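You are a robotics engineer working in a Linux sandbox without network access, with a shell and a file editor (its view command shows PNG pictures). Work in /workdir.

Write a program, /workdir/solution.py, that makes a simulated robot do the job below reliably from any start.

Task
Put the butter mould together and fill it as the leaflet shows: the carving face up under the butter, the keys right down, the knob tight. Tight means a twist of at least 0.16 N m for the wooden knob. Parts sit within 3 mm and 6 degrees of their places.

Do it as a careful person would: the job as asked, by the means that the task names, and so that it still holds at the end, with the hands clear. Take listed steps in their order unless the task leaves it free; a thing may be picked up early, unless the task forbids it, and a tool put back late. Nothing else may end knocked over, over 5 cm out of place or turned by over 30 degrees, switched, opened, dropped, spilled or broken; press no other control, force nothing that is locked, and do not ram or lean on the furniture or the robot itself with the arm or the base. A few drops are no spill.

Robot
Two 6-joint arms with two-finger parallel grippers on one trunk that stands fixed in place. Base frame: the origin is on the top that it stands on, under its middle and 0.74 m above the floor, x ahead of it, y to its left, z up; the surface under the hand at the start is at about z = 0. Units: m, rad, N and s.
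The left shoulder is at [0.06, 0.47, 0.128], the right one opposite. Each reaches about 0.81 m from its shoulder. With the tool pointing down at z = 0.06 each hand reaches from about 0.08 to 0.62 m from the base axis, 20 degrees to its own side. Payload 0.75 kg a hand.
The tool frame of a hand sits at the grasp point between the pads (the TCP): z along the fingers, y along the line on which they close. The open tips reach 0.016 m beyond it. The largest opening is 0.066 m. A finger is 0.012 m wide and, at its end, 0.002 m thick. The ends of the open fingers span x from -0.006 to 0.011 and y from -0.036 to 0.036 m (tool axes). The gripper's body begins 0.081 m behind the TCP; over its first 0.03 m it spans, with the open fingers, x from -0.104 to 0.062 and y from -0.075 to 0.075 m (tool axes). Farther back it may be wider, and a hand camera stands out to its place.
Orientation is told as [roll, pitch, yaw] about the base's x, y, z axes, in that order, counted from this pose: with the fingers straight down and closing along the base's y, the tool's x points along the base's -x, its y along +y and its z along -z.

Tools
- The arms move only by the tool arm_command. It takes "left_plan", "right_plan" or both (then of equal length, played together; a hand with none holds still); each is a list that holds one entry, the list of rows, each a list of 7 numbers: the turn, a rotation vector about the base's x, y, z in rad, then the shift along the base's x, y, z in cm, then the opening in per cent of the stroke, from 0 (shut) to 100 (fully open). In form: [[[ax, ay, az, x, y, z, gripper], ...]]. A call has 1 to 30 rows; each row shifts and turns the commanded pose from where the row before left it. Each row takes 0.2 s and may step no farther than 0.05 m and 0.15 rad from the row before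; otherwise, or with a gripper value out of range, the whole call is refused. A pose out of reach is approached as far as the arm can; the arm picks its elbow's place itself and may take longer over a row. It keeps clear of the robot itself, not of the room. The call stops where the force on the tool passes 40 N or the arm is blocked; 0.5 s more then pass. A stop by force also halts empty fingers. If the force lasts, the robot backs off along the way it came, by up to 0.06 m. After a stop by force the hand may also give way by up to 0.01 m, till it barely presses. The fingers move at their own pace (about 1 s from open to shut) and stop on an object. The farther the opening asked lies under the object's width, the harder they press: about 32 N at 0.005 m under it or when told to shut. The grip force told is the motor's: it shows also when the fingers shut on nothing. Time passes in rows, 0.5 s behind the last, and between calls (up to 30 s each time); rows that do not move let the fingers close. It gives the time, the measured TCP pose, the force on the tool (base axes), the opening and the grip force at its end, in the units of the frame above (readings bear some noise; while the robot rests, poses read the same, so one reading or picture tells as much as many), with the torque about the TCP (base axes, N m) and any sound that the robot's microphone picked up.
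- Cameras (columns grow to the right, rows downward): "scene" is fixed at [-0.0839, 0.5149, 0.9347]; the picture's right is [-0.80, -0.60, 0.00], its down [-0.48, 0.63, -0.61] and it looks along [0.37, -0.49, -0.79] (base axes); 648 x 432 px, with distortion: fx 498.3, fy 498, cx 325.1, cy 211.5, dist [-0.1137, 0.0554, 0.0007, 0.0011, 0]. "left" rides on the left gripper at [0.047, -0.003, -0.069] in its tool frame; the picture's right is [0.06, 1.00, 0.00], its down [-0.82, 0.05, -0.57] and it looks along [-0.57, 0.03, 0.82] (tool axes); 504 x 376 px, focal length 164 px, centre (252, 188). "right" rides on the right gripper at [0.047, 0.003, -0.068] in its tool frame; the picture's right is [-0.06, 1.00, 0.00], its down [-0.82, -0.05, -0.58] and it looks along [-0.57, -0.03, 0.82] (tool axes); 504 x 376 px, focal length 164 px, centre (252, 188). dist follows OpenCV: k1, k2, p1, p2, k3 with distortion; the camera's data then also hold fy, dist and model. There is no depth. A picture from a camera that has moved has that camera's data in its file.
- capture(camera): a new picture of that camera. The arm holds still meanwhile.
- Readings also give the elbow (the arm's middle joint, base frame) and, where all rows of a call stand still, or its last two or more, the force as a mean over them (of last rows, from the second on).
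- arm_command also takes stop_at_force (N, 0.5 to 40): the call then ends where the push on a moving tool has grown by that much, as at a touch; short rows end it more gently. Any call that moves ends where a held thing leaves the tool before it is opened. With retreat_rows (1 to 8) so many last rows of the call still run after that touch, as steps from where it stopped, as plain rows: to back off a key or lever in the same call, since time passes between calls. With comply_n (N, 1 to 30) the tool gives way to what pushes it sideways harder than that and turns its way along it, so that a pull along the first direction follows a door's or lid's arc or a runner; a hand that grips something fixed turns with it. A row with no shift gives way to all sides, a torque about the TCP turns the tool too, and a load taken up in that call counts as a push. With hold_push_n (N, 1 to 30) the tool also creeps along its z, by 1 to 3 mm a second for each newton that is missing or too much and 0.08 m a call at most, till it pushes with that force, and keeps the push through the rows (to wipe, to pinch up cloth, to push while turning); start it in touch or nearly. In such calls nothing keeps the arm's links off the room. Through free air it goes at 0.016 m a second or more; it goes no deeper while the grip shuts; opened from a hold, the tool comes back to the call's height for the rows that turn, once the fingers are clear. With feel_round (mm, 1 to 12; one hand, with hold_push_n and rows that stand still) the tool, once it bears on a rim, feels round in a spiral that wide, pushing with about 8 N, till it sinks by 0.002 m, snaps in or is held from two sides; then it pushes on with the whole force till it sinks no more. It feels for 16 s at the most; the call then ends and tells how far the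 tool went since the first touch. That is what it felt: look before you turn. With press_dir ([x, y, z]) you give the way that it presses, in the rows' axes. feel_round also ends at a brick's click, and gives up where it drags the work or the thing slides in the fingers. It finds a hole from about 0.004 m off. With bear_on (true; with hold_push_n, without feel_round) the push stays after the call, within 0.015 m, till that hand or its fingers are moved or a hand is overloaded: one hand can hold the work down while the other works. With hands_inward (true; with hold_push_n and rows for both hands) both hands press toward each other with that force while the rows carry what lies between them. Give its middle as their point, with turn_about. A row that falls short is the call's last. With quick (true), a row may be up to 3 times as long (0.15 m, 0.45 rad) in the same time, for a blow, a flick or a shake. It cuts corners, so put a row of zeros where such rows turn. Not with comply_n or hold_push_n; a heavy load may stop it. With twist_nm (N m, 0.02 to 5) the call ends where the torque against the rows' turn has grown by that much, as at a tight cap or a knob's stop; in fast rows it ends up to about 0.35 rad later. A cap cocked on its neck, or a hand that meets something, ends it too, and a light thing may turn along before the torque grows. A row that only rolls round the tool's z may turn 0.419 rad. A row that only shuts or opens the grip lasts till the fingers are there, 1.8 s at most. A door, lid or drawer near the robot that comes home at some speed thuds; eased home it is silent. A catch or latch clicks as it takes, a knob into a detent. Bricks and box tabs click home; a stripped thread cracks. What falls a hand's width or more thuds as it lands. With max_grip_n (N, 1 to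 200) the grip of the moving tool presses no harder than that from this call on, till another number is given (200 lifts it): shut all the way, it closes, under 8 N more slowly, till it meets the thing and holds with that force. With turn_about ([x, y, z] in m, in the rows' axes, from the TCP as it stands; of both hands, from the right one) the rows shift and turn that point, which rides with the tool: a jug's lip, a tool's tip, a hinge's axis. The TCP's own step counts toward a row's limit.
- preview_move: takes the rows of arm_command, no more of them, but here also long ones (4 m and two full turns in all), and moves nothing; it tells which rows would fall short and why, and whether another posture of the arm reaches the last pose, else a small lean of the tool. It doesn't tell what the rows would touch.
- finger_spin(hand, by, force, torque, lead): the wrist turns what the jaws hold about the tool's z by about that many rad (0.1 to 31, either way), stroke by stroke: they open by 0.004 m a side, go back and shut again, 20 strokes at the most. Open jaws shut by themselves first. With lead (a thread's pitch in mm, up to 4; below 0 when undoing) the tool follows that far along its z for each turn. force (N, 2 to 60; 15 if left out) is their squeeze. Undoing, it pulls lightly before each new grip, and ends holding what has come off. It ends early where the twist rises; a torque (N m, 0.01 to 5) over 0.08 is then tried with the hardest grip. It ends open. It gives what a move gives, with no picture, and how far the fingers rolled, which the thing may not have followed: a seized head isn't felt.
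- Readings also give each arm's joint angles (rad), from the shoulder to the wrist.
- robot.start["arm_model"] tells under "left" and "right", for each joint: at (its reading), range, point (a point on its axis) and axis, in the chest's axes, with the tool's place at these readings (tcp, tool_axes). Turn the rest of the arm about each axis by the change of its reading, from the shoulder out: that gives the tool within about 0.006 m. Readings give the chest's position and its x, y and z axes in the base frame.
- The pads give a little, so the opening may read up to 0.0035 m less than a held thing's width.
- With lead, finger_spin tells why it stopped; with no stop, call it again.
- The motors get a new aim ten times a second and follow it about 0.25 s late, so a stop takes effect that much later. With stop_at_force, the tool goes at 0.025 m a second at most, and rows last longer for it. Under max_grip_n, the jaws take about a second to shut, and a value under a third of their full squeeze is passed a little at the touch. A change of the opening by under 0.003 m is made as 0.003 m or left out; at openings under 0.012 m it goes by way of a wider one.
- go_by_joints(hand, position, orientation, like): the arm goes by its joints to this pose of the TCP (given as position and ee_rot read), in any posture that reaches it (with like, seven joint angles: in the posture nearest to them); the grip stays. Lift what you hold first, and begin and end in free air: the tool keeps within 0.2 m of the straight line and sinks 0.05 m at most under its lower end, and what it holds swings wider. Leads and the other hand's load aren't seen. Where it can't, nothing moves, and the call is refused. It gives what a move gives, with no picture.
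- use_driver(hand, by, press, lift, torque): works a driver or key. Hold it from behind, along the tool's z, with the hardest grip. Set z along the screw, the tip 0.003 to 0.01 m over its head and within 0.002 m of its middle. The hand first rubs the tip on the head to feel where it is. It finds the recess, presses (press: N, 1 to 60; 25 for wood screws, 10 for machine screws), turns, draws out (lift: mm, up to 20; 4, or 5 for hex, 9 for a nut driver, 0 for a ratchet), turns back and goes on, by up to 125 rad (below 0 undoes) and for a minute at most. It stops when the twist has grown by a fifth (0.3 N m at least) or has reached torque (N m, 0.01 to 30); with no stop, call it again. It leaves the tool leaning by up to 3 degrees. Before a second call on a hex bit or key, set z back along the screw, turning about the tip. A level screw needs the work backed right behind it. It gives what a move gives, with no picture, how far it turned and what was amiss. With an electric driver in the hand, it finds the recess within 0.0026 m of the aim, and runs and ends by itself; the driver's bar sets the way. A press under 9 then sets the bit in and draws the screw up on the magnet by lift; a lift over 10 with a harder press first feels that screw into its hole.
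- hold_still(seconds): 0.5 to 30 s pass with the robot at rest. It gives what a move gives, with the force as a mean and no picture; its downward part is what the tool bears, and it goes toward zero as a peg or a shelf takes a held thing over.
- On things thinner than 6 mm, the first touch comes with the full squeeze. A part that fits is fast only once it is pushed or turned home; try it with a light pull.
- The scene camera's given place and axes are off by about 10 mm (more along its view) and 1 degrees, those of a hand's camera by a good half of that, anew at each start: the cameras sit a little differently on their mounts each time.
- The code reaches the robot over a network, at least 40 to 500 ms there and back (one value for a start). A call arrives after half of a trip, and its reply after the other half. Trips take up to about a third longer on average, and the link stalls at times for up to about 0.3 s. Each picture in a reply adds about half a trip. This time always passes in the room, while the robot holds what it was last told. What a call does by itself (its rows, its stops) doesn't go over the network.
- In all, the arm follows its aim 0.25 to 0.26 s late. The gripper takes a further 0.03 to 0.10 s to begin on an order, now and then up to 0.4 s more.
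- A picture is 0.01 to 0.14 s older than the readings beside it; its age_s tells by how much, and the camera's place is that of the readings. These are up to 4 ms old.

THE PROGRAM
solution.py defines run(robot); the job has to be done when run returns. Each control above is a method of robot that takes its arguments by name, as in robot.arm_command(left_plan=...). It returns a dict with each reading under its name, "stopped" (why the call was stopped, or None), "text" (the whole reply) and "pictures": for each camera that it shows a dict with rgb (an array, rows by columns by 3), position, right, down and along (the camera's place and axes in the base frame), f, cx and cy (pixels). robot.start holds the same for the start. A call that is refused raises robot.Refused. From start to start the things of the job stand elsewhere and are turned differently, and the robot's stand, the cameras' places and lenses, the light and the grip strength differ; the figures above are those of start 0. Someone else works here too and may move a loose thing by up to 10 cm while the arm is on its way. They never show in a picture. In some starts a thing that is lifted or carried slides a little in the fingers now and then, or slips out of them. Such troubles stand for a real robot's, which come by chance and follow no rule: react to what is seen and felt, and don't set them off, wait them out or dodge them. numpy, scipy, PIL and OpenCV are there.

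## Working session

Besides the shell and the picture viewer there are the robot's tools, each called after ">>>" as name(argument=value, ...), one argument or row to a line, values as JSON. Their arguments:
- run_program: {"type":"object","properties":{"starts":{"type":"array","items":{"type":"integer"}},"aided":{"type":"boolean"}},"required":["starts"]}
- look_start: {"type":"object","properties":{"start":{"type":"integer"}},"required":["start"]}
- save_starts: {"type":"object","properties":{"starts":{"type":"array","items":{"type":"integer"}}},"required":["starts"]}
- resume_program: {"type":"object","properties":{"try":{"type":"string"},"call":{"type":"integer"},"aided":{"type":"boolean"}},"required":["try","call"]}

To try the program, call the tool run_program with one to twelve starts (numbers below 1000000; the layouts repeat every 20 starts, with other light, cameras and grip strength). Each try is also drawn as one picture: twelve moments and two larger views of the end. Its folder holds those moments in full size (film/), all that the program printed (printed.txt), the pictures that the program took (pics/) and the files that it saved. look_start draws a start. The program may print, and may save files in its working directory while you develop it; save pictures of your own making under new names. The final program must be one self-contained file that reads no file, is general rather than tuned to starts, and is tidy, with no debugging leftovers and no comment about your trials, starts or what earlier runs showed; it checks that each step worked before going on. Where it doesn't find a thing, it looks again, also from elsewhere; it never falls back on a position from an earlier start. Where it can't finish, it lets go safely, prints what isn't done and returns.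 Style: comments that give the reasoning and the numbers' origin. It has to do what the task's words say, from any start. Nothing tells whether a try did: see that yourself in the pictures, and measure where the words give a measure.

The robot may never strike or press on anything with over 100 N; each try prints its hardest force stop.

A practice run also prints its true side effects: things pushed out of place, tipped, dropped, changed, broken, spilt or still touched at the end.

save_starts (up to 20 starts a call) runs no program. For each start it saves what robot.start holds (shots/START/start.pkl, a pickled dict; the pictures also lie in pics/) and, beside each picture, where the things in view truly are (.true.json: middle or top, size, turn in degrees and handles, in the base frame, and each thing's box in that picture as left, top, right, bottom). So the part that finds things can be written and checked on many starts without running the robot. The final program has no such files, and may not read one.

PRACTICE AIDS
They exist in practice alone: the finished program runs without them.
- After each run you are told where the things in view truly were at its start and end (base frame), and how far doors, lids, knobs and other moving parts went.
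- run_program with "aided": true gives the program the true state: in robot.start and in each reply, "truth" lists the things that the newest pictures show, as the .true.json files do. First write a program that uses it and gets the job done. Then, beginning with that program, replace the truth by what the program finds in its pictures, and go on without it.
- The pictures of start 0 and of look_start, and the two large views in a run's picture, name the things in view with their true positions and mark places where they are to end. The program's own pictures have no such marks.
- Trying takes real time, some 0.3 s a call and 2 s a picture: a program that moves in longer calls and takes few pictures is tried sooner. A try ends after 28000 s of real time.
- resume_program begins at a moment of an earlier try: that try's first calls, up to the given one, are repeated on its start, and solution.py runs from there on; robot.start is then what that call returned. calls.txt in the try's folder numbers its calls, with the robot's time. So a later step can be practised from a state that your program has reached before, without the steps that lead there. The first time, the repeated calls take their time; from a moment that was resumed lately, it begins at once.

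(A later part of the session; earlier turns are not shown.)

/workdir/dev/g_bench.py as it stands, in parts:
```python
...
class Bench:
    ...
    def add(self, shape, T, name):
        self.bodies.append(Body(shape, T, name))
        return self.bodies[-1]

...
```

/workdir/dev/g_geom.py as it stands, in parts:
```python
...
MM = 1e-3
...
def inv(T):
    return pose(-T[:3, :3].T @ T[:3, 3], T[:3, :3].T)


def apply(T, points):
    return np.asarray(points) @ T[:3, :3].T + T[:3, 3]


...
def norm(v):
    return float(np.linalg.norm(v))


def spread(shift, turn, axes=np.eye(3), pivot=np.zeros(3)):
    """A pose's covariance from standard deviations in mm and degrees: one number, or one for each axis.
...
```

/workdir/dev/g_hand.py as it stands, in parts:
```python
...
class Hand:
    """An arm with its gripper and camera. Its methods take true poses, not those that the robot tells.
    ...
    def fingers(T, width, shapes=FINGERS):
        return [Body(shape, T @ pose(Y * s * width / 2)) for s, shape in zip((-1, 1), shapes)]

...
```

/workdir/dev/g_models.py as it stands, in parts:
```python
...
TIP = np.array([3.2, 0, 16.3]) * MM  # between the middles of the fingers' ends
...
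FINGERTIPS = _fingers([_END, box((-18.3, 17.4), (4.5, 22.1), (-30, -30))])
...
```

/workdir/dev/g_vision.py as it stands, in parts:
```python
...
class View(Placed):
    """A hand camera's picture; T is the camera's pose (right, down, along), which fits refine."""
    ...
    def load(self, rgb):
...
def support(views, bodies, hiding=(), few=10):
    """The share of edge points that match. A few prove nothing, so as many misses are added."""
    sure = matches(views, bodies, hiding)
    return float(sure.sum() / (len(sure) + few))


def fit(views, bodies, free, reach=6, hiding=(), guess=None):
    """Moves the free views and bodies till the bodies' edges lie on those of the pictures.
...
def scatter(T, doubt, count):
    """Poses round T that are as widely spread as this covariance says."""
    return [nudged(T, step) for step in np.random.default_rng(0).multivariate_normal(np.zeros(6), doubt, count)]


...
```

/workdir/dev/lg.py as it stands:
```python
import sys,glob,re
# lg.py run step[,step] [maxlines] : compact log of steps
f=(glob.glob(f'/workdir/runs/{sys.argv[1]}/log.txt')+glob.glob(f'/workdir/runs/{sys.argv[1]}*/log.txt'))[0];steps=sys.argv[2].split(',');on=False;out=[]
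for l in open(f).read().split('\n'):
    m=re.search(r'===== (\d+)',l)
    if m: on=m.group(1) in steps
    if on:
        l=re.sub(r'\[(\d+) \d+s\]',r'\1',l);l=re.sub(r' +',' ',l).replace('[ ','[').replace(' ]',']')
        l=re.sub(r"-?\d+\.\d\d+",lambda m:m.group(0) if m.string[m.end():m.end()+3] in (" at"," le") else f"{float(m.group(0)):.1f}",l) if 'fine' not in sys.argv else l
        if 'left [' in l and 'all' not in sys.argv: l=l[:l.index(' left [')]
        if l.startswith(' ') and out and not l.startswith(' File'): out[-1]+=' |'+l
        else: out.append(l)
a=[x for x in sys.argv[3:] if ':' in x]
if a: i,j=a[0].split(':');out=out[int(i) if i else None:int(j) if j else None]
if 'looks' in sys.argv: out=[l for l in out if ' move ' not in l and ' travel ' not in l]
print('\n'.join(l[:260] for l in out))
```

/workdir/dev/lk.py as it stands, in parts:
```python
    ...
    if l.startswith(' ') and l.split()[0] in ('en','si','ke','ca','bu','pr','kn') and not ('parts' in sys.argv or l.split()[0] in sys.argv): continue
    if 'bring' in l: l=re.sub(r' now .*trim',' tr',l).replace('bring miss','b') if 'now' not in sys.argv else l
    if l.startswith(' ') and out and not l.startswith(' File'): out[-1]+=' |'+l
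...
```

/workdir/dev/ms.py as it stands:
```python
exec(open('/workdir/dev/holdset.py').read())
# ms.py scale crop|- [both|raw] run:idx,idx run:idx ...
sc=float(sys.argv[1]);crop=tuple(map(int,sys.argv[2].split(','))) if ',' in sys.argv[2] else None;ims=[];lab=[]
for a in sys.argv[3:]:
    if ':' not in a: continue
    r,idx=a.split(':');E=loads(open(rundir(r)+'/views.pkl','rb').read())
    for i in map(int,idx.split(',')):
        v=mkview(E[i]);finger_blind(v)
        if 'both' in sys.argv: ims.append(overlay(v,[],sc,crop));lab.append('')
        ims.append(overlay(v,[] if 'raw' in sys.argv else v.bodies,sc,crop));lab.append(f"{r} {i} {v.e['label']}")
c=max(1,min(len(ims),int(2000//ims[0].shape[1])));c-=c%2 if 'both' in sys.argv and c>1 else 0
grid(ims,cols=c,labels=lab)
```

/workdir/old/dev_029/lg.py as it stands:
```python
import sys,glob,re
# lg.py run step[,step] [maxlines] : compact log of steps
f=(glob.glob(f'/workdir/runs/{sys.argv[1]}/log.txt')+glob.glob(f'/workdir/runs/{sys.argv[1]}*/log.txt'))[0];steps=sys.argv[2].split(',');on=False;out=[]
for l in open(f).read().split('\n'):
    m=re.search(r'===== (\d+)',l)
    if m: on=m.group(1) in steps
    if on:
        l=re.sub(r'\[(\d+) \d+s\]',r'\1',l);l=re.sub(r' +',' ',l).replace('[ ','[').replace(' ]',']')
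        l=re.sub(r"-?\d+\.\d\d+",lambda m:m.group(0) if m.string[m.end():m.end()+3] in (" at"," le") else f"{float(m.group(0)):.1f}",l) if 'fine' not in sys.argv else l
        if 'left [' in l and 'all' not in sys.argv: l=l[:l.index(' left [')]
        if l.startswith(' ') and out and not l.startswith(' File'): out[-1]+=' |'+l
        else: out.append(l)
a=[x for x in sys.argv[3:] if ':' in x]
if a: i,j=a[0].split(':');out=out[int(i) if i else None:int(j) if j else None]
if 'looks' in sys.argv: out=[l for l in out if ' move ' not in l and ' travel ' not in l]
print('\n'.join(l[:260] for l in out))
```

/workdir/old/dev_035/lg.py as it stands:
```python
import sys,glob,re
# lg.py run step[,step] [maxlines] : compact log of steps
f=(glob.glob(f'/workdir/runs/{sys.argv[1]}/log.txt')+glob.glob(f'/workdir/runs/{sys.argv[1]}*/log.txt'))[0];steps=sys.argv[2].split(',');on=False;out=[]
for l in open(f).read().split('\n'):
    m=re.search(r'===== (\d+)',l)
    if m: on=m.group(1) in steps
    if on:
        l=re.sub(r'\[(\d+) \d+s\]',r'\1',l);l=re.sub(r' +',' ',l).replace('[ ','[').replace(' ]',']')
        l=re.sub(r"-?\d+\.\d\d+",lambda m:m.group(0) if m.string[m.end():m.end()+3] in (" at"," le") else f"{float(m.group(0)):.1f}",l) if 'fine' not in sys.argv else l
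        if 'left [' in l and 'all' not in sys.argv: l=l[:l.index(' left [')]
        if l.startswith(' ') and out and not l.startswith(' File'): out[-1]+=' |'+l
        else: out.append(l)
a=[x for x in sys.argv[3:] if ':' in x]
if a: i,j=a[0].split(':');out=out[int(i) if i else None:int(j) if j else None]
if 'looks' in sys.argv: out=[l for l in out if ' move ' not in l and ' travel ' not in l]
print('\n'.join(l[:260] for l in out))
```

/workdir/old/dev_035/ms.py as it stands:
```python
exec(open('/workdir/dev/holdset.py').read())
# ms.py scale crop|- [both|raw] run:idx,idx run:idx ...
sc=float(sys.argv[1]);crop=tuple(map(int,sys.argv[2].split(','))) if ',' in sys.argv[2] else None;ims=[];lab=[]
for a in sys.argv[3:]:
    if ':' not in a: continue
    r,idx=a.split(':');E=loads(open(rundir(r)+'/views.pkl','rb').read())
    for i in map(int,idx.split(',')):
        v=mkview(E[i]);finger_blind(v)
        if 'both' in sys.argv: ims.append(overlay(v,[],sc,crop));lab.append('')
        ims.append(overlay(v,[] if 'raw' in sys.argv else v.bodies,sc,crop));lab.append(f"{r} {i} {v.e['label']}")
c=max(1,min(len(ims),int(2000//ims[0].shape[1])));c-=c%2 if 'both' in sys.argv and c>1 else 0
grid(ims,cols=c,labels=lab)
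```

```bash
cd /workdir && export OMP_NUM_THREADS=1 OPENBLAS_NUM_THREADS=1 && python3 dev/lk.py 036_start30 13,14,15 now | sed -e 's/bring miss/b/' -e 's/ q2.*tw/ tw/' -e 's/ trim/ tr/' | cut -c1-200 | head -110
```

```text
549 ===== 13 presser
549 plan right presser 0.1 0 z [0 0.2 -1] x [0 -1 -0.2]
551 travel r off [-0.2 -0.7 -0.6] [-0.1 -0.1 0.3] tw 0 w 39.1
552 look#147 0.77 | presser 0.78 at [50.8 -390.9 -12.3] [0 -0.3 -75.8]
553 move r off [0.2 0 1.3] [0 -0.1 0.2] tw 0.1 w 39.1
554 look#148 0.73 | presser 0.76 at [50.2 -389.9 -10.8] [-0.1 -0.3 -76]
555 move r off [-0.1 0.1 1.8] [0.1 -0.2 0.3] tw -0.1 w 39.1
556 grip 0 -> 20.5 32.8
557 move r off [-1 -0.8 -0.9] [-0.2 0.1 0.1] tw 0 w 20.5
558 true presser [385 -377 66] 14 0;
558 look#149 0.71 | 0.78 tips [0.5 -1.1 18.7] [10.8 0 0.3]
559 travel r off [-1.1 0.8 14.8] [1.1 -0.6 0.1] tw 0 w 20.5
560 true presser [333 15 155] 90 10;
560 look#150 0.74 | 0.74 tips [0.5 -1.1 18.7] [10.8 0 0.3] | mould 0.77 at [1.2 -2.3 0.1] | now [-2.5 6 112.2] [9.1 -0.5 0.1]
561 b [0.7 -0.7 -0.9] now [-0.7 5.2 98.7] [8.1 -0.1 0.1] tr [0 0 0]
562 true presser [335 15 141] 90 9;
562 look#151 0.77 | 0.69 tips [0.5 -1.1 18.7] [10.8 0 0.3] | mould 0.78 at [1.2 -2.6 0.1] | now [-0.7 5.3 98.3] [8.1 -0.1 0.1]
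563 b [0.8 -0.7 -0.6] now [-0.8 5.2 78.4] [8.1 -0.1 0.3] tr [0 0 0]
564 true presser [335 15 120] 86 8;
564 wide presser 0.36 to 0.45 at [0.1 -0.4 -1.4 -0.1 0.1 0]
564 look#152 0.74 | 0.45 tips [0.4 -0.8 20.2] [10.8 -0.1 0.3] | mould 0.79 at [1.2 -3.3 0.1] | now [-0.7 5.8 76.8] [8.1 0 0.3]
565 b [0.4 -1.1 0.4] now [-0.4 5.6 75.4] [7.9 0 0] tr [0 0 0]
566 b [0.5 -0.9 -2.2] now [-0.5 5.4 75.4] [7.9 0 0] tr [0 0 0]
567 b [0.1 -0.4 -0.7] now [-0.1 5 71.6] [8 -0.1 -0.1] tr [0.3 -0.5 0]
568 b [0.2 -0.4 0.2] now [-0.3 4.9 68.2] [8.2 -0.1 0.1] tr [0.4 -0.8 0]
569 b [0.2 -0.3 -1.4] now [-0.3 4.8 68.1] [8.2 -0.1 0.1] tr [0.4 -0.8 0]
570 b [0.2 -0.3 -0.2] now [-0.3 4.8 65.3] [8.3 -0.2 0.1] tr [0.4 -0.8 0]
571 b [0.1 -0.1 -1.8] now [-0.2 4.6 65] [8.2 -0.2 0.1] tr [0.4 -0.8 0]
572 true presser [336 13 108] 84 3;
572 look#153 0.74 | 0.33 tips [0.3 -0.8 19.9] [16.2 -0.2 0.3] | mould 0.80 at [1.4 -3.5 0] | now [0 2.7 64.7] [2.9 -0.1 0.1]
573 move r off [-0.2 -1.6 -3.5] [-0.5 0.2 0] tw 0 w 20.5
574 b [0.8 1.5 1.6] now [-0.8 3 74.3] [7.8 -0.1 -0.1] tr [0.4 -0.8 0]
575 b [1.6 0.1 -1.1] now [-1.7 4.4 74.5] [8.2 0.1 0.1] tr [0.4 -0.8 0]
576 b [0 0.4 0.1] now [-0.1 4.1 70.7] [7.9 -0.1 0.1] tr [1.3 -0.7 0]
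577 b [-1.5 -0.5 -1.9] now [1.3 5 70.2] [8.1 -0.4 0.2] tr [1.3 -0.5 0]
578 b [-1.1 -0.2 -1.5] now [1 4.7 68.1] [8.1 -0.2 0.1] tr [1.3 -0.5 0]
579 b [-1.1 -0.6 -2.6] now [0.9 5.1 67.7] [8.3 -0.2 0.2] tr [1.3 -0.5 0]
580 b [-0.9 -0.1 -2.1] now [1.1 4.6 65.3] [8.1 -0.1 -0.3] tr [1.3 -0.5 0]
581 look#154 0.73 | 0.29 tips [0.3 -0.8 19.9] [16.2 -0.2 0.3] | mould 0.75 at [1.6 -3.4 0] | now [1.1 4.7 65.3] [8.3 0 -0.3]
581 entered [1.3 -0.5 0]
582 b [-2.2 0.6 -8] now [2.2 -3 62] [0.6 -0.5 -0.1] tr [1.3 -0.5 0]
583 true presser [337 8 106] 82 1;
583 look#155 0.72 | 0.28 tips [0.3 -0.7 19.8] [17.6 -0.3 0.3] | mould 0.74 at [1.4 -4 -0.1] | now [2 -3.6 62.2] [-0.9 -0.4 0]
583 TROUBLE an end of the presser has caught on the rim
584 grip 0 -> 20.5 33.3
585 move r off [-0.3 -2.1 -3.4] [-0.4 0 -0.1] tw 0 w 20.5
586 ===== 14 review
587 travel r off [0.4 0.3 -0.7] [-0.1 -0.1 0.1] tw 0 w 20.5
588 travel l off [-2.1 -0.9 0.6] [-0.1 -0.1 -0.1] tw 0 w 66.1
589 true presser [231 -449 205] -10 17;
589 look#156 0.74 | mould 0.80 at [0.8 -2.3 0.2]
589 ===== 15 presser
590 travel l off [1 -0.8 0.8] [0.2 -0.4 0] tw 0 w 66.1
591 travel r off [-0.2 -1.6 13.9] [1.1 -0.9 0] tw 0 w 20.5
592 true presser [334 13 156] 82 9;
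592 look#157 0.71 | 0.34 tips [0.3 -0.7 19.8] [17.6 -0.3 0.3] | mould 0.73 at [1.1 -2.2 0.2] | now [-1.2 3.8 112.6] [9 -1 0.2]
593 b [1.5 -0.8 0.2] now [-1.5 5.3 97.6] [8.1 0.1 0.2] tr [0 0 0]
594 true presser [335 15 141] 82 8;
594 look#158 0.76 | 0.29 tips [0.3 -0.7 19.8] [17.6 -0.3 0.3] | mould 0.76 at [1.2 -2.5 0.2] | now [-1.1 5.1 97.6] [8.1 0 0]
595 b [0.8 0.4 -0.8] now [-0.8 4.1 78.6] [7.9 -0.2 0] tr [0 0 0]
596 true presser [335 14 122] 82 8;
596 look#159 0.75 | 0.32 tips [0.3 -0.7 19.8] [17.6 -0.3 0.3] | mould 0.79 at [1.2 -3.2 0.1] | now [-0.6 4.8 78.1] [8.1 -0.1 0.3]
597 b [0.7 -0.2 -0.6] now [-0.7 4.7 76.4] [8 0.1 0.1] tr [0 0 0]
598 b [-0.7 -0.7 -1.6] now [0.7 5.2 75] [8.2 -0.3 0] tr [0 0 0]
599 b [0.5 0.6 -0.3] now [-0.4 3.9 71.2] [8 -0.1 -0.1] tr [-0.4 -0.4 0]
600 b [-0.5 -0.2 -1.3] now [0.5 4.7 69.6] [8 -0.2 -0.1] tr [-0.1 -0.1 0]
601 b [-0.2 -0.2 -1.8] now [0.3 4.8 68.4] [8.1 -0.3 -0.1] tr [-0.1 -0.1 0]
602 b [-0.4 -1 -2] now [0.5 5.5 67.1] [8.3 -0.3 -0.2] tr [-0.1 -0.1 0]
603 b [-0.2 -1.1 -2.8] now [0.3 5.6 66.3] [8.4 -0.3 -0.1] tr [-0.1 -0.1 0]
604 look#160 0.75 | 0.27 tips [0.2 -0.7 19.8] [21.4 -0.3 0.2] | mould 0.79 at [1.5 -3.3 0] | now [-0.1 4.3 66.2] [4.7 -0.2 -0.1]
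605 move r off [0 -0.4 -0.1] [-0.2 0.1 -0.2] tw 0 w 20.5
606 b [1.6 0 1.5] now [-1.6 4.5 74.3] [7.7 0 -0.1] tr [-0.1 -0.1 0]
607 b [1.3 -0.7 -0.4] now [-1.5 5.2 73.7] [8.1 -0.1 0.2] tr [-0.1 -0.1 0]
608 b [0.9 -0.3 -1.1] now [-1 4.8 72.1] [8.2 -0.1 0.1] tr [0.7 -0.5 0]
609 b [0.5 0.1 -1.6] now [-0.5 4.5 69.9] [8.1 0 0] tr [1.2 -0.7 0]
610 b [-0.8 -0.7 -1.8] now [0.6 5.2 68.5] [8.3 -0.1 0.2] tr [1.2 -0.7 0]
611 b [-0.8 -0.6 -1.7] now [1.1 5.1 66.8] [8.4 -0.1 -0.4] tr [1.2 -0.7 0]
612 b [-0.8 -0.5 -3] now [0.9 5 66.3] [8.3 -0.2 -0.2] tr [1.2 -0.7 0]
613 true presser [336 13 110] 81 5;
613 look#161 0.74 | 0.22 tips [0.2 -0.7 19.8] [21.4 -0.3 0.2] | mould 0.77 at [1.5 -3.5 0.1] | now [0.7 4.8 66.2] [8.4 -0.2 -0.2]
613 entered [1.2 -0.7 0]
614 b [-1.4 -0.6 -8.1] now [1.4 -1.9 62.1] [0.8 -0.7 0] tr [1.2 -0.7 0]
615 look#162 0.72 | 0.14 tips [0.2 -0.7 19.8] [21.4 -0.3 0.2] | mould 0.73 at [1.4 -3.9 0.1] | now [1.2 -1.6 62] [0.8 -0.7 -0.1]
615 TROUBLE an end of the presser has caught on the rim
616 grip 0 -> 20.5 33
617 move r off [-0.9 -1.1 -4.2] [-0.5 0.3 0] tw 0 w 20.5
```

```bash
cd /workdir && export OMP_NUM_THREADS=1 OPENBLAS_NUM_THREADS=1 && grep -H "thread" runs/036*/log.txt | cut -c10-200; python3 dev/lk.py 036_start28 14,15,17,18,20,21,23,24 now kn pr | sed -e 's/bring miss/b/' -e 's/ q2.*tw/ tw/' -e 's/ trim/ tr/' | grep -vE "plan|travel" | cut -c1-230 | head -130
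```

```text
start22/log.txt:[641 1157s] thread True [-0.96 -0.03  5.2 ] [('presser', [0.332, 0.013, 0.094]), ('wooden', [0.332, 0.013, 0.127])]
start26/log.txt:[631 1149s] thread True [ 1.85 -1.36  5.89] [('presser', [0.336, 0.013, 0.094]), ('wooden', [0.336, 0.012, 0.127])]
start28/log.txt:[665 1258s] thread True [ 0.09 -3.19  4.76] [('presser', [0.337, 0.012, 0.094]), ('wooden', [0.336, 0.011, 0.13])]
start29/log.txt:[618 1138s] thread True [1.24 0.33 7.14] [('presser', [0.338, -0.086, 0.094]), ('wooden', [0.338, -0.086, 0.127])]
start34/log.txt:[789 1492s] thread True [0.77 0.18 6.58] [('presser', [0.333, -0.086, 0.094]), ('wooden', [0.333, -0.086, 0.127])]
start38/log.txt:[572 1000s] thread True [ 0.58 -0.49  5.74] [('presser', [0.336, 0.015, 0.094]), ('wooden', [0.336, 0.015, 0.127])]
start56/log.txt:[542 1001s] thread True [-0.26 -1.19  5.45] [('presser', [0.335, 0.064, 0.094]), ('wooden', [0.335, 0.064, 0.127])]
586 ===== 14 knob
589 look#158 0.78 | knob 0.78 at [119.8 -282.1 -13] [-0.1 0.1 2.4]
590 move r off [1 1.2 -1] [0.1 -0.1 -0.2] tw 0 w 52
591 look#159 0.74 | knob 0.80 at [119.8 -282 -13] [-0.1 0.1 2.4]
592 move r off [1.1 0.8 0.4] [0.2 -0.2 0.2] tw 0 w 52
593 grip 0 -> 34.2 33.3
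594 move r off [-0.7 -0.8 -2] [-0.2 0.2 0.1] tw 0 w 34.2
595 true wooden [454 -268 60] -52 0;
595 look#160 0.71 | 0.80 tips [-0.1 3.4 22.2] [0.3 -0.2 0.1]
597 true wooden [197 21 158] -10 13;
597 look#161 0.75 | 0.71 tips [-0.1 3.4 22.2] [0.3 -0.2 0.1] | mould 0.73 at [0.5 -0.3 -0.1] | now [-136.7 9.8 119.3] [10.4 -8.1 44.8] | pr [-0.5 0.1 -0.3 0.1 -0.2 -0.5]
598 b [1.1 -0.1 0.9] now [-136.1 0.1 5.1] [-0.1 0.1 45.3] tr [0 0 0]
599 true wooden [199 15 45] -10 0;
599 look#162 0.72 | 0.69 tips [-0.1 3.4 22.1] [0.3 -0.2 0.1] | mould 0.74 at [0.9 -0.5 0] | now [-135.7 0.3 5.4] [0 0.3 45] | pr [-0.1 0 -0.2 0.2 -0.1 -0.3]
600 b [0.1 -1.5 0.1] now [-135.1 1.5 -14.2] [0.2 0 44.9] tr [0 0 0]
601 true wooden [200 15 25] -10 0;
601 look#163 0.69 | 0.65 tips [-0.1 3.4 22.1] [0.3 -0.2 0.1] | mould 0.72 at [0.8 -0.3 0.1] | now [-135.5 0.9 -14.1] [0.2 0 44.7] | pr [0 0 0 0 0 0]
602 b [0.7 -1 0.6] now [-135.7 1 -18.6] [0.2 0 44.9] tr [0 0 0]
603 b [0.5 -1.9 -1.5] now [-135.5 1.9 -20.5] [0.3 -0.3 44.8] tr [0 0 0]
604 b [0.6 -2.1 -2.9] now [-135.6 2.1 -22.1] [0.3 -0.3 44.8] tr [0 0 0]
605 true wooden [200 15 17] -10 1;
605 look#164 0.70 | 0.64 tips [-0.1 3.4 22.1] [0.3 -0.2 0.1]
606 relax r [-0.1 1.4 -0.2]
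607 grip 52 -> 52.2 0.1
608 move r off [-1.5 -0.5 -2.4] [-0.2 0.1 0] tw 0 w 52.2
609 look#165 0.76 | knob 0.60 at [-135.3 2.5 -22.1] [0.5 -0.6 44.8]
613 true wooden [147 78 16] 22 67;
613 look#166 0.74 | knob 0.23 at [-132.2 3.2 -22] [0.5 -0.5 44.8]
613 TROUBLE the knob is not where it was
614 grip 61 -> 60.8 0.2
615 move l off [0.2 1 -4] [0.4 0 0.2] tw 0 w 60.8
616 ===== 15 search
618 true wooden [151 79 16] 21 65;
618 look#167 0.80
620 look#168 0.79
623 look#169 0.78
623 locate knob True 0.62 at [-183.8 60.8 -27.6] [0.5 0 4.3] 3
625 ===== 17 knob
628 look#171 0.70 | knob 0.36 at [-184.8 60.4 -27.5] [0.5 -0.1 4.7]
628 TROUBLE the knob is not where it was
629 grip 61 -> 61 0
630 move l off [-0.3 0.5 -2.5] [0.1 -0.1 0.2] tw 0 w 61
631 ===== 18 search
633 look#172 0.76
635 look#173 0.80
638 look#174 0.81
638 locate knob True 0.54 at [-186 65.5 -26.8] [0.6 0.2 1.5] 3
640 ===== 20 knob
643 look#176 0.73 | knob 0.41 at [-185.6 65.4 -26.9] [0.6 0.3 1.3]
644 move l off [-0.8 -1.6 0.7] [-0.3 -0.2 0] tw 0 w 52.4
645 look#177 0.64 | knob 0.43 at [-186.1 65.2 -26.9] [0.6 0.2 1.3]
646 move l off [-1.6 -1.6 0.4] [-0.2 0 -0.1] tw 0 w 52.4
647 grip 0 -> 34.2 32.9
648 move l off [-2.2 1.5 -1.8] [0.4 -0.1 0.3] tw 0 w 34.2
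649 true wooden [146 80 50] 21 68;
649 look#178 0.69 | 0.45 tips [0.1 2.9 20.5] [-0.1 0.2 0.1]
652 true wooden [335 12 166] -160 66;
652 look#179 0.79 | 0.27 tips [0 -2.9 20.5] [0.1 -0.2 0] | mould 0.80 at [1.2 -0.7 0] | now [-0.5 -1.6 123.9] [0.3 -0.3 0.2] | pr [0.6 -0.3 0.1 0 0.2 0.2]
653 b [1.1 1.3 3.8] now [-0.8 -2 99.2] [0.1 0.2 0] tr [0 0 0]
654 true wooden [336 11 141] -160 67;
654 look#180 0.83 | 0.22 tips [0 -2.9 20.5] [0.1 -0.1 0] | mould 0.83 at [1.2 -0.6 0.1] | now [-0.4 -2.7 98.8] [0.1 0.1 -0.1] | pr [0.8 -0.6 0.1 0.1 0.1 -0.1]
655 b [0.8 0 4.4] now [-0.5 -0.7 95.9] [0.1 0.2 -0.2] tr [0 0 0]
656 b [0.5 -0.2 1.6] now [-0.2 -0.5 96.2] [0.1 0.1 -0.1] tr [0 0 0]
657 b [-0.3 1.3 3] now [0.6 -2 92.3] [-0.2 -0.1 -0.2] tr [0.3 -0.1 0]
658 b [1.2 -1.3 2.4] now [-0.9 0.6 90.4] [0.3 0.2 -0.1] tr [0.1 0.7 0]
659 b [0.6 0.1 0.4] now [-0.3 -0.8 90.6] [0 0 -0.1] tr [0.1 0.7 0]
660 b [-0.4 1.1 0.9] now [0.7 -1.8 88.4] [-0.3 -0.1 -0.2] tr [0.1 0.7 0]
661 b [0.1 0.4 0] now [0.2 -1.1 87.5] [-0.2 -0.1 -0.2] tr [0.1 0.7 0]
662 true wooden [336 12 130] -160 67;
662 look#181 0.80 | 0.22 tips [0 -2.9 20.5] [0.1 -0.1 0] | mould 0.82 at [1.2 -0.8 0.1] | now [0.3 -1.7 88] [-0.2 -0.2 -0.1] | pr [0.6 0 -0.5 0.1 0.1 0]
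664 move l off [-0.6 -2.2 -0.6] [-0.2 0.1 -0.1] tw 0 w 34.2
665 true wooden [336 11 130] -98 67;
665 look#182 0.80 | 0.31 tips [0 -2.9 20.5] [0.1 -0.1 0] | mould 0.82 at [1.4 -0.7 0.2] | now [0.4 -3.9 86.8] [-0.4 0.4 61.9] | pr [1.3 -1.2 -0.8 -0.2 -0.1 -0.3]
665 thread True [0.1 -3.2 4.8] [('presser', [0.3, 0, 0.1]), ('wooden', [0.3, 0, 0.1])]
665 entered [0.1 0.7 0]
666 grip 52 -> 52.2 0
668 move l off [-1.6 -1.2 4.5] [-0.2 -0.2 -0.5] tw 0 w 52.2
669 true wooden [257 42 38] -94 65;
669 look#183 0.79 | mould 0.82 at [1.2 -1.1 0.2] | pr [1.2 -0.7 0 0.2 0.1 0] | kn [-1.3 -1.6 3.9 0.1 -0.1 0]
670 move l off [-1.8 -1.7 -1.4] [0.2 0.2 -0.3] tw 0 w 52.2
671 grip 0 -> 0 16.4
671 TROUBLE the knob is not on the stud
672 grip 10 -> 10 0.1
673 move l off [-0.5 0.6 -0.9] [-0.1 -0.1 -0.2] tw 0 w 10
674 ===== 21 search
676 look#184 0.79
678 look#185 0.78
681 look#186 0.81
681 locate knob True 0.51 at [-59.3 31.7 0.7] [-0.2 0.2 -0.4] 3
683 ===== 23 knob
686 look#188 0.78 | knob 0.27 at [-60.3 33.1 0.5] [-0.4 0.1 -60.3]
686 TROUBLE the knob is not where it was
687 grip 61 -> 61.2 0
688 move l off [-1.6 -0.5 -1.5] [-0.3 0.2 0.1] tw 0 w 61.2
689 ===== 24 search
691 look#189 0.79
693 look#190 0.77
696 look#191 0.81
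696 locate knob False 0.43 at [-60.3 33.1 0.5] [-0.4 0.1 -60.3] 3
714 locate knob False 0.47 at [-60.3 33.1 0.5] [-0.4 0.1 -60.3] 9
733 locate knob False 0.48 at [-60.3 33.1 0.5] [-0.4 0.1 -60.3] 9
733 TROUBLE the knob was not found
734 grip 76 -> 66 0
```

```bash
cd /workdir && export OMP_NUM_THREADS=1 OPENBLAS_NUM_THREADS=1 && python3 dev/lk.py 036_start28 14 | sed -n '28,48p' | cut -c1-200; python3 dev/lk.py 036_start26 12,13,17,18 looks| cut -c1-200|head -40;  python3 dev/lk.py 036_start22 13,14 looks| cut -c1-200; python3 dev/ms.py 1.3 - raw 036_start28:165,166,167,177,178,189
```

```text
606 relax r [-0.1 1.4 -0.2]
607 grip 52 -> 52.2 0.1
608 move r off [-1.5 -0.5 -2.4] [-0.2 0.1 0] q2 1.2 tw 0 w 52.2
609 look#165 0.76 | knob 0.60 at [-135.3 2.5 -22.1] [0.5 -0.6 44.8]
609 plan left knob 0.5 0 z [0 0 -1] x [0 1 0]
610 travel r off [0 1.9 0] [0.1 -0.2 0.1] q2 2.1 tw 0 w 52.2
612 travel l off [0.1 -2.2 0.9] [-0.5 -0.2 0.1] q2 1.4 tw 0 w 50.8
613 true wooden [147 78 16] 22 67;
613 look#166 0.74 | knob 0.23 at [-132.2 3.2 -22] [0.5 -0.5 44.8]
613 TROUBLE the knob is not where it was
614 grip 61 -> 60.8 0.2
615 move l off [0.2 1 -4] [0.4 0 0.2] q2 1.3 tw 0 w 60.8
480 ===== 12 butter
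480 plan right butter 1.5 0 z [0 0.2 -1] x [0 -1 -0.2]
483 look#130 0.76 | butter 0.79 at [95.5 -179.5 -8.3] [0.1 -3.5 19.6]
485 look#131 0.77 | butter 0.79 at [95.5 -179.4 -8.4] [0.3 -3.5 19.8]
487 grip 0 -> 51.1 2.9
488 STOPPED arm_command stopped in row 6 (right hand): the held thing left the tool; the commanded pose is now the measured one
488 TROUBLE the right arm was stopped in row 6 (right hand): the held thing left the tool; the commanded pose is now the measured one
490 grip 23 -> 23.5 0.1
492 ===== 13 search
494 look#132 0.77
496 look#133 0.79
499 look#134 0.77
499 locate butter True 0.81 at [92.4 -180.9 -8.8] [0.4 0.6 19.9] 3
567 ===== 17 knob
567 plan left knob inf None None
567 plan left knob inf None None
567 plan right knob 0 0 z [0 0 -1] x [0 1 0]
570 true wooden [487 -187 27] -91 0;
570 look#157 0.78 | knob 0.18 at [141.2 -274.5 -12.7] [0.2 0.3 3.6]
570 TROUBLE the knob is not where it was
571 grip 62 -> 62.1 0
573 ===== 18 search
575 look#158 0.80
577 look#159 0.82
580 look#160 0.78
580 locate knob True 0.84 at [154.3 -202.2 -11.7] [1 0.2 2.5] 3
543 ===== 13 presser
543 plan right presser 0.1 0 z [0 0.2 -1] x [0 -1 -0.2]
546 true presser [369 -345 32] -164 0;
546 look#144 0.76 | presser 0.09 at [126.9 -391.2 -12.4] [-0.8 -0.7 -74.5]
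546 TROUBLE the presser is not where it was
547 grip 49 -> 49 0.1
549 ===== 14 search
551 look#145 0.81
553 look#146 0.86
556 look#147 0.79
556 locate presser True 0.80 at [35.8 -359.9 -12.8] [0.1 0.1 -74.2] 3
```

View /workdir/pics/a.png

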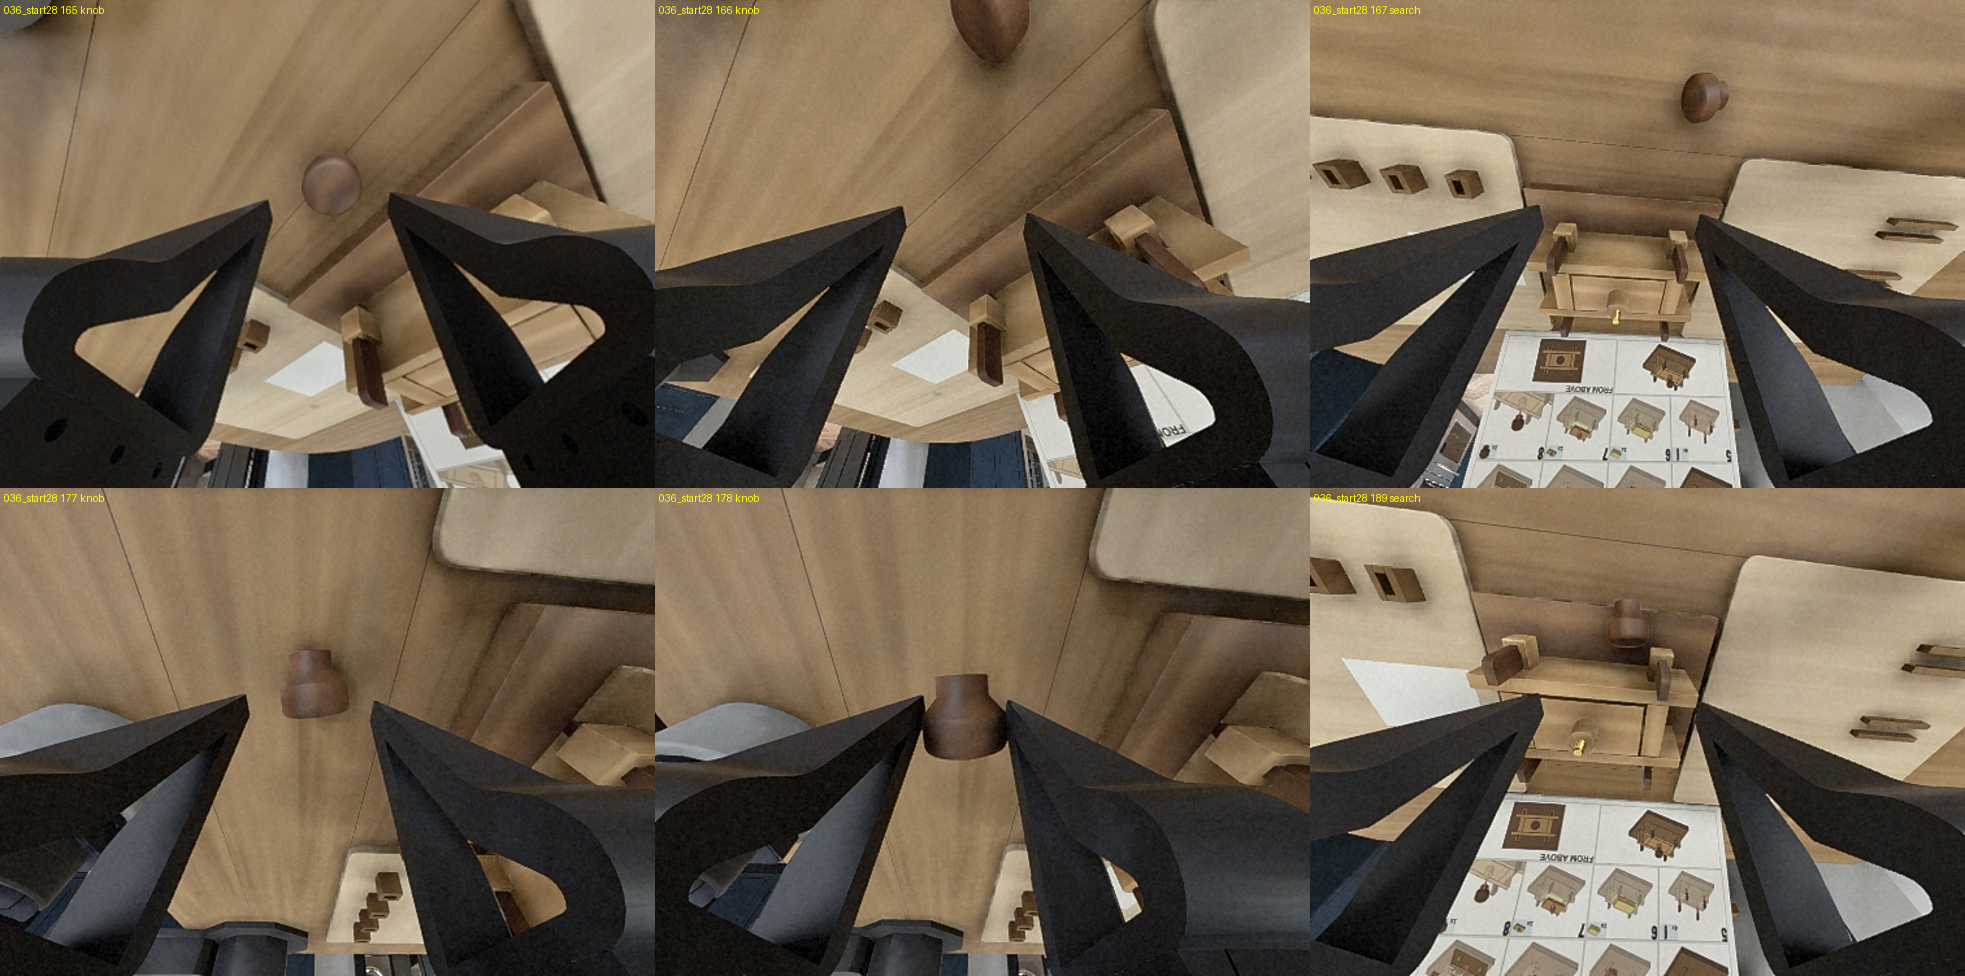

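```bash
cd /workdir && export OMP_NUM_THREADS=1 OPENBLAS_NUM_THREADS=1 && cat > dev/hs.py <<'EOF'
import re,sys,glob,collections
S=collections.defaultdict(list)
for f in sorted(sum([glob.glob(f'/workdir/runs/{a}*/log.txt') for a in sys.argv[1:]],[])):
    parts=re.split(r'===== (\d+) (.*)',open(f).read())
    for i in range(1,len(parts),3):
        v=[float(x) for x in re.findall(r'load (-?[\d.]+) at',parts[i+2])]
        if v: S[parts[i+1]].append((min(v[:4]),min(v),f.split('/')[-2][-7:]+':'+parts[i],v[:4]))
for k,v in S.items():
    v.sort();print(k,len(v),'median',v[len(v)//2][0]);[print('   ',x) for x in v[:6]]
EOF
python3 dev/hs.py 036 033; grep -il "dent" runs/*/printed.txt | head; grep -h "grip 0 -> 5[012]" runs/036*/log.txt | cut -c1-60 | head -12; ls runs/036_start27
```

```text
end board 27 median 0.76
    (0.3, 0.3, 'start21:2', [0.3])
    (0.71, 0.66, 'start29:1', [0.71, 0.73, 0.78, 0.78])
    (0.72, 0.72, 'start30:2', [0.78, 0.72, 0.76, 0.79])
    (0.72, 0.72, 'start31:2', [0.72, 0.74, 0.73, 0.76])
    (0.73, 0.73, 'start28:1', [0.8, 0.73, 0.78, 0.78])
    (0.73, 0.73, 'start56:1', [0.81, 0.76, 0.8, 0.73])
carved block 13 median 0.8
    (0.77, 0.77, 'start56:3', [0.86, 0.83, 0.77, 0.86])
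    (0.78, 0.78, 'start26:3', [0.87, 0.84, 0.78, 0.82])
    (0.78, 0.78, 'start31:3', [0.82, 0.79, 0.83, 0.78])
    (0.79, 0.79, 'start22:3', [0.89, 0.85, 0.82, 0.79])
    (0.8, 0.78, 'start24:3', [0.85, 0.8, 0.86, 0.84])
    (0.8, 0.78, 'start30:3', [0.85, 0.8, 0.81, 0.84])
side board 48 median 0.76
    (0.39, 0.23, 'start31:18', [0.54, 0.46, 0.5, 0.39])
    (0.42, 0.13, 'start31:12', [0.42, 0.49, 0.47, 0.44])
    (0.43, 0.16, 'start31:20', [0.53, 0.5, 0.54, 0.43])
    (0.46, 0.12, 'start31:16', [0.49, 0.52, 0.55, 0.46])
    (0.53, 0.08, 'start31:14', [0.53, 0.57, 0.57, 0.54])
    (0.54, 0.15, 'start31:10', [0.54, 0.56, 0.55, 0.56])
key 44 median 0.65
    (0.47, 0.45, 'start22:10', [0.74, 0.54, 0.47, 0.55])
    (0.47, 0.45, 'start38:8', [0.65, 0.59, 0.52, 0.47])
    (0.47, 0.47, 'start28:10', [0.74, 0.49, 0.59, 0.47])
    (0.47, 0.47, 'start36:11', [0.65, 0.58, 0.47, 0.5])
    (0.49, 0.49, 'start56:8', [0.64, 0.52, 0.49, 0.57])
    (0.51, 0.51, 'start26:10', [0.71, 0.61, 0.51, 0.58])
butter 11 median 0.68
    (0.56, 0.53, 'start29:12', [0.72, 0.7, 0.56, 0.64])
    (0.61, 0.61, 'start56:10', [0.67, 0.64, 0.61, 0.64])
    (0.65, 0.65, 'start27:10', [0.76, 0.68, 0.65, 0.71])
    (0.67, 0.65, 'start36:13', [0.74, 0.7, 0.7, 0.67])
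    (0.68, 0.45, 'start34:14', [0.72, 0.68, 0.68, 0.71])
    (0.68, 0.58, 'start28:12', [0.73, 0.73, 0.68, 0.74])
presser 15 median 0.63
    (0.09, 0.09, 'start30:25', [0.21, 0.12, 0.09, 0.2])
    (0.11, 0.11, 'start30:23', [0.14, 0.11, 0.11, 0.2])
    (0.25, 0.25, 'start30:17', [0.25, 0.25, 0.28, 0.25])
    (0.27, 0.14, 'start30:15', [0.34, 0.29, 0.32, 0.27])
    (0.3, 0.24, 'start30:21', [0.79, 0.42, 0.35, 0.3])
    (0.37, 0.37, 'start21:14', [0.81, 0.49, 0.4, 0.37])
knob 10 median 0.65
    (0.22, 0.22, 'start28:20', [0.45, 0.27, 0.22, 0.22])
    (0.5, 0.45, 'start36:15', [0.78, 0.6, 0.61, 0.5])
    (0.57, 0.57, 'start56:12', [0.8, 0.64, 0.68, 0.57])
    (0.6, 0.54, 'start38:12', [0.8, 0.64, 0.71, 0.6])
    (0.61, 0.57, 'start22:17', [0.79, 0.7, 0.7, 0.61])
    (0.65, 0.63, 'start21:15', [0.79, 0.67, 0.71, 0.65])
[517 916s] grip 0 -> 50.5 3.5
[487 856s] grip 0 -> 51.1 2.9
[452 906s] grip 0 -> 50.8 3.0
[530 971s] grip 0 -> 51.0 3.3
[523 1018s] grip 0 -> 50.9 2.8
calls.txt
checks.pkl
film
film.png
log.txt
pics
printed.txt
solution.py
views.pkl
```

```bash
cd /workdir && export OMP_NUM_THREADS=1 OPENBLAS_NUM_THREADS=1 && cat > dev/fm3.py <<'EOF'
exec(open('/workdir/dev/lib.py').read())
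D=pickle.load(open('/workdir/dev/mounts2.pkl','rb'))
tips=Hand.fingers(np.eye(4),0.066,FINGERTIPS)
def mk(grey,f): return View(dict(rgb=np.dstack([grey]*3),f=f,cx=252,cy=188,position=[0,0,0],right=X,down=Y,along=Z))
d=lambda A,B:norm(apply(inv(A),TIP)-apply(inv(B),TIP))/MM
seen=set();out=[]
for name,grey,lens,f in D:
    if name[4:] in seen: continue
    seen.add(name[4:]);row=[]
    for lo,reach in ((0,24),(0,48),(70,32)):
        v=mk(grey.clip(lo,110),f);R=[];doubt=spread(8,.8)
        for G in scatter(lens,doubt,24):
            v.T=lens;fit([v],tips,{v:doubt},reach,guess={v:G});R.append((support([v],tips),v.T))
        s,T=max(R,key=first);ok=[d(T,r[1])<1.5 for r in R];row.append((np.mean(ok),s-max([r[0] for r in R if d(T,r[1])>3]+[0]),T))
    out.append([r[0] for r in row]+[r[1] for r in row]+[d(row[0][2],r[2]) for r in row[1:]])
    if min(out[-1][:3])<0.25 or max(out[-1][6:])>1.5: print(name,np.array(out[-1]))
out=np.array(out);print(out.min(0),np.median(out,0))
EOF
time python3 dev/fm3.py
```

```text
021_start15right [0.29 0.12 0.67 0.05 0.08 0.08 0.13 0.88]
029_start3right [0.21 0.08 0.58 0.09 0.11 0.07 0.07 1.2 ]
036_start24right [ 0.21  0.04  0.62  0.06  0.05  0.1  11.54  0.74]
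036_start30right [0.17 0.29 0.25 0.06 0.06 0.06 0.02 0.76]
036_start31left [0.38 0.08 0.54 0.1  0.08 0.07 0.46 0.87]
036_start35left [ 0.17  0.96  0.21  0.08  0.02  0.06 17.61  0.62]
[0.17 0.04 0.21 0.04 0.02 0.03 0.   0.05] [0.62 0.83 0.75 0.12 0.12 0.1  0.04 0.54]
real	2m7.013s
user	2m6.008s
sys	0m0.305s
```

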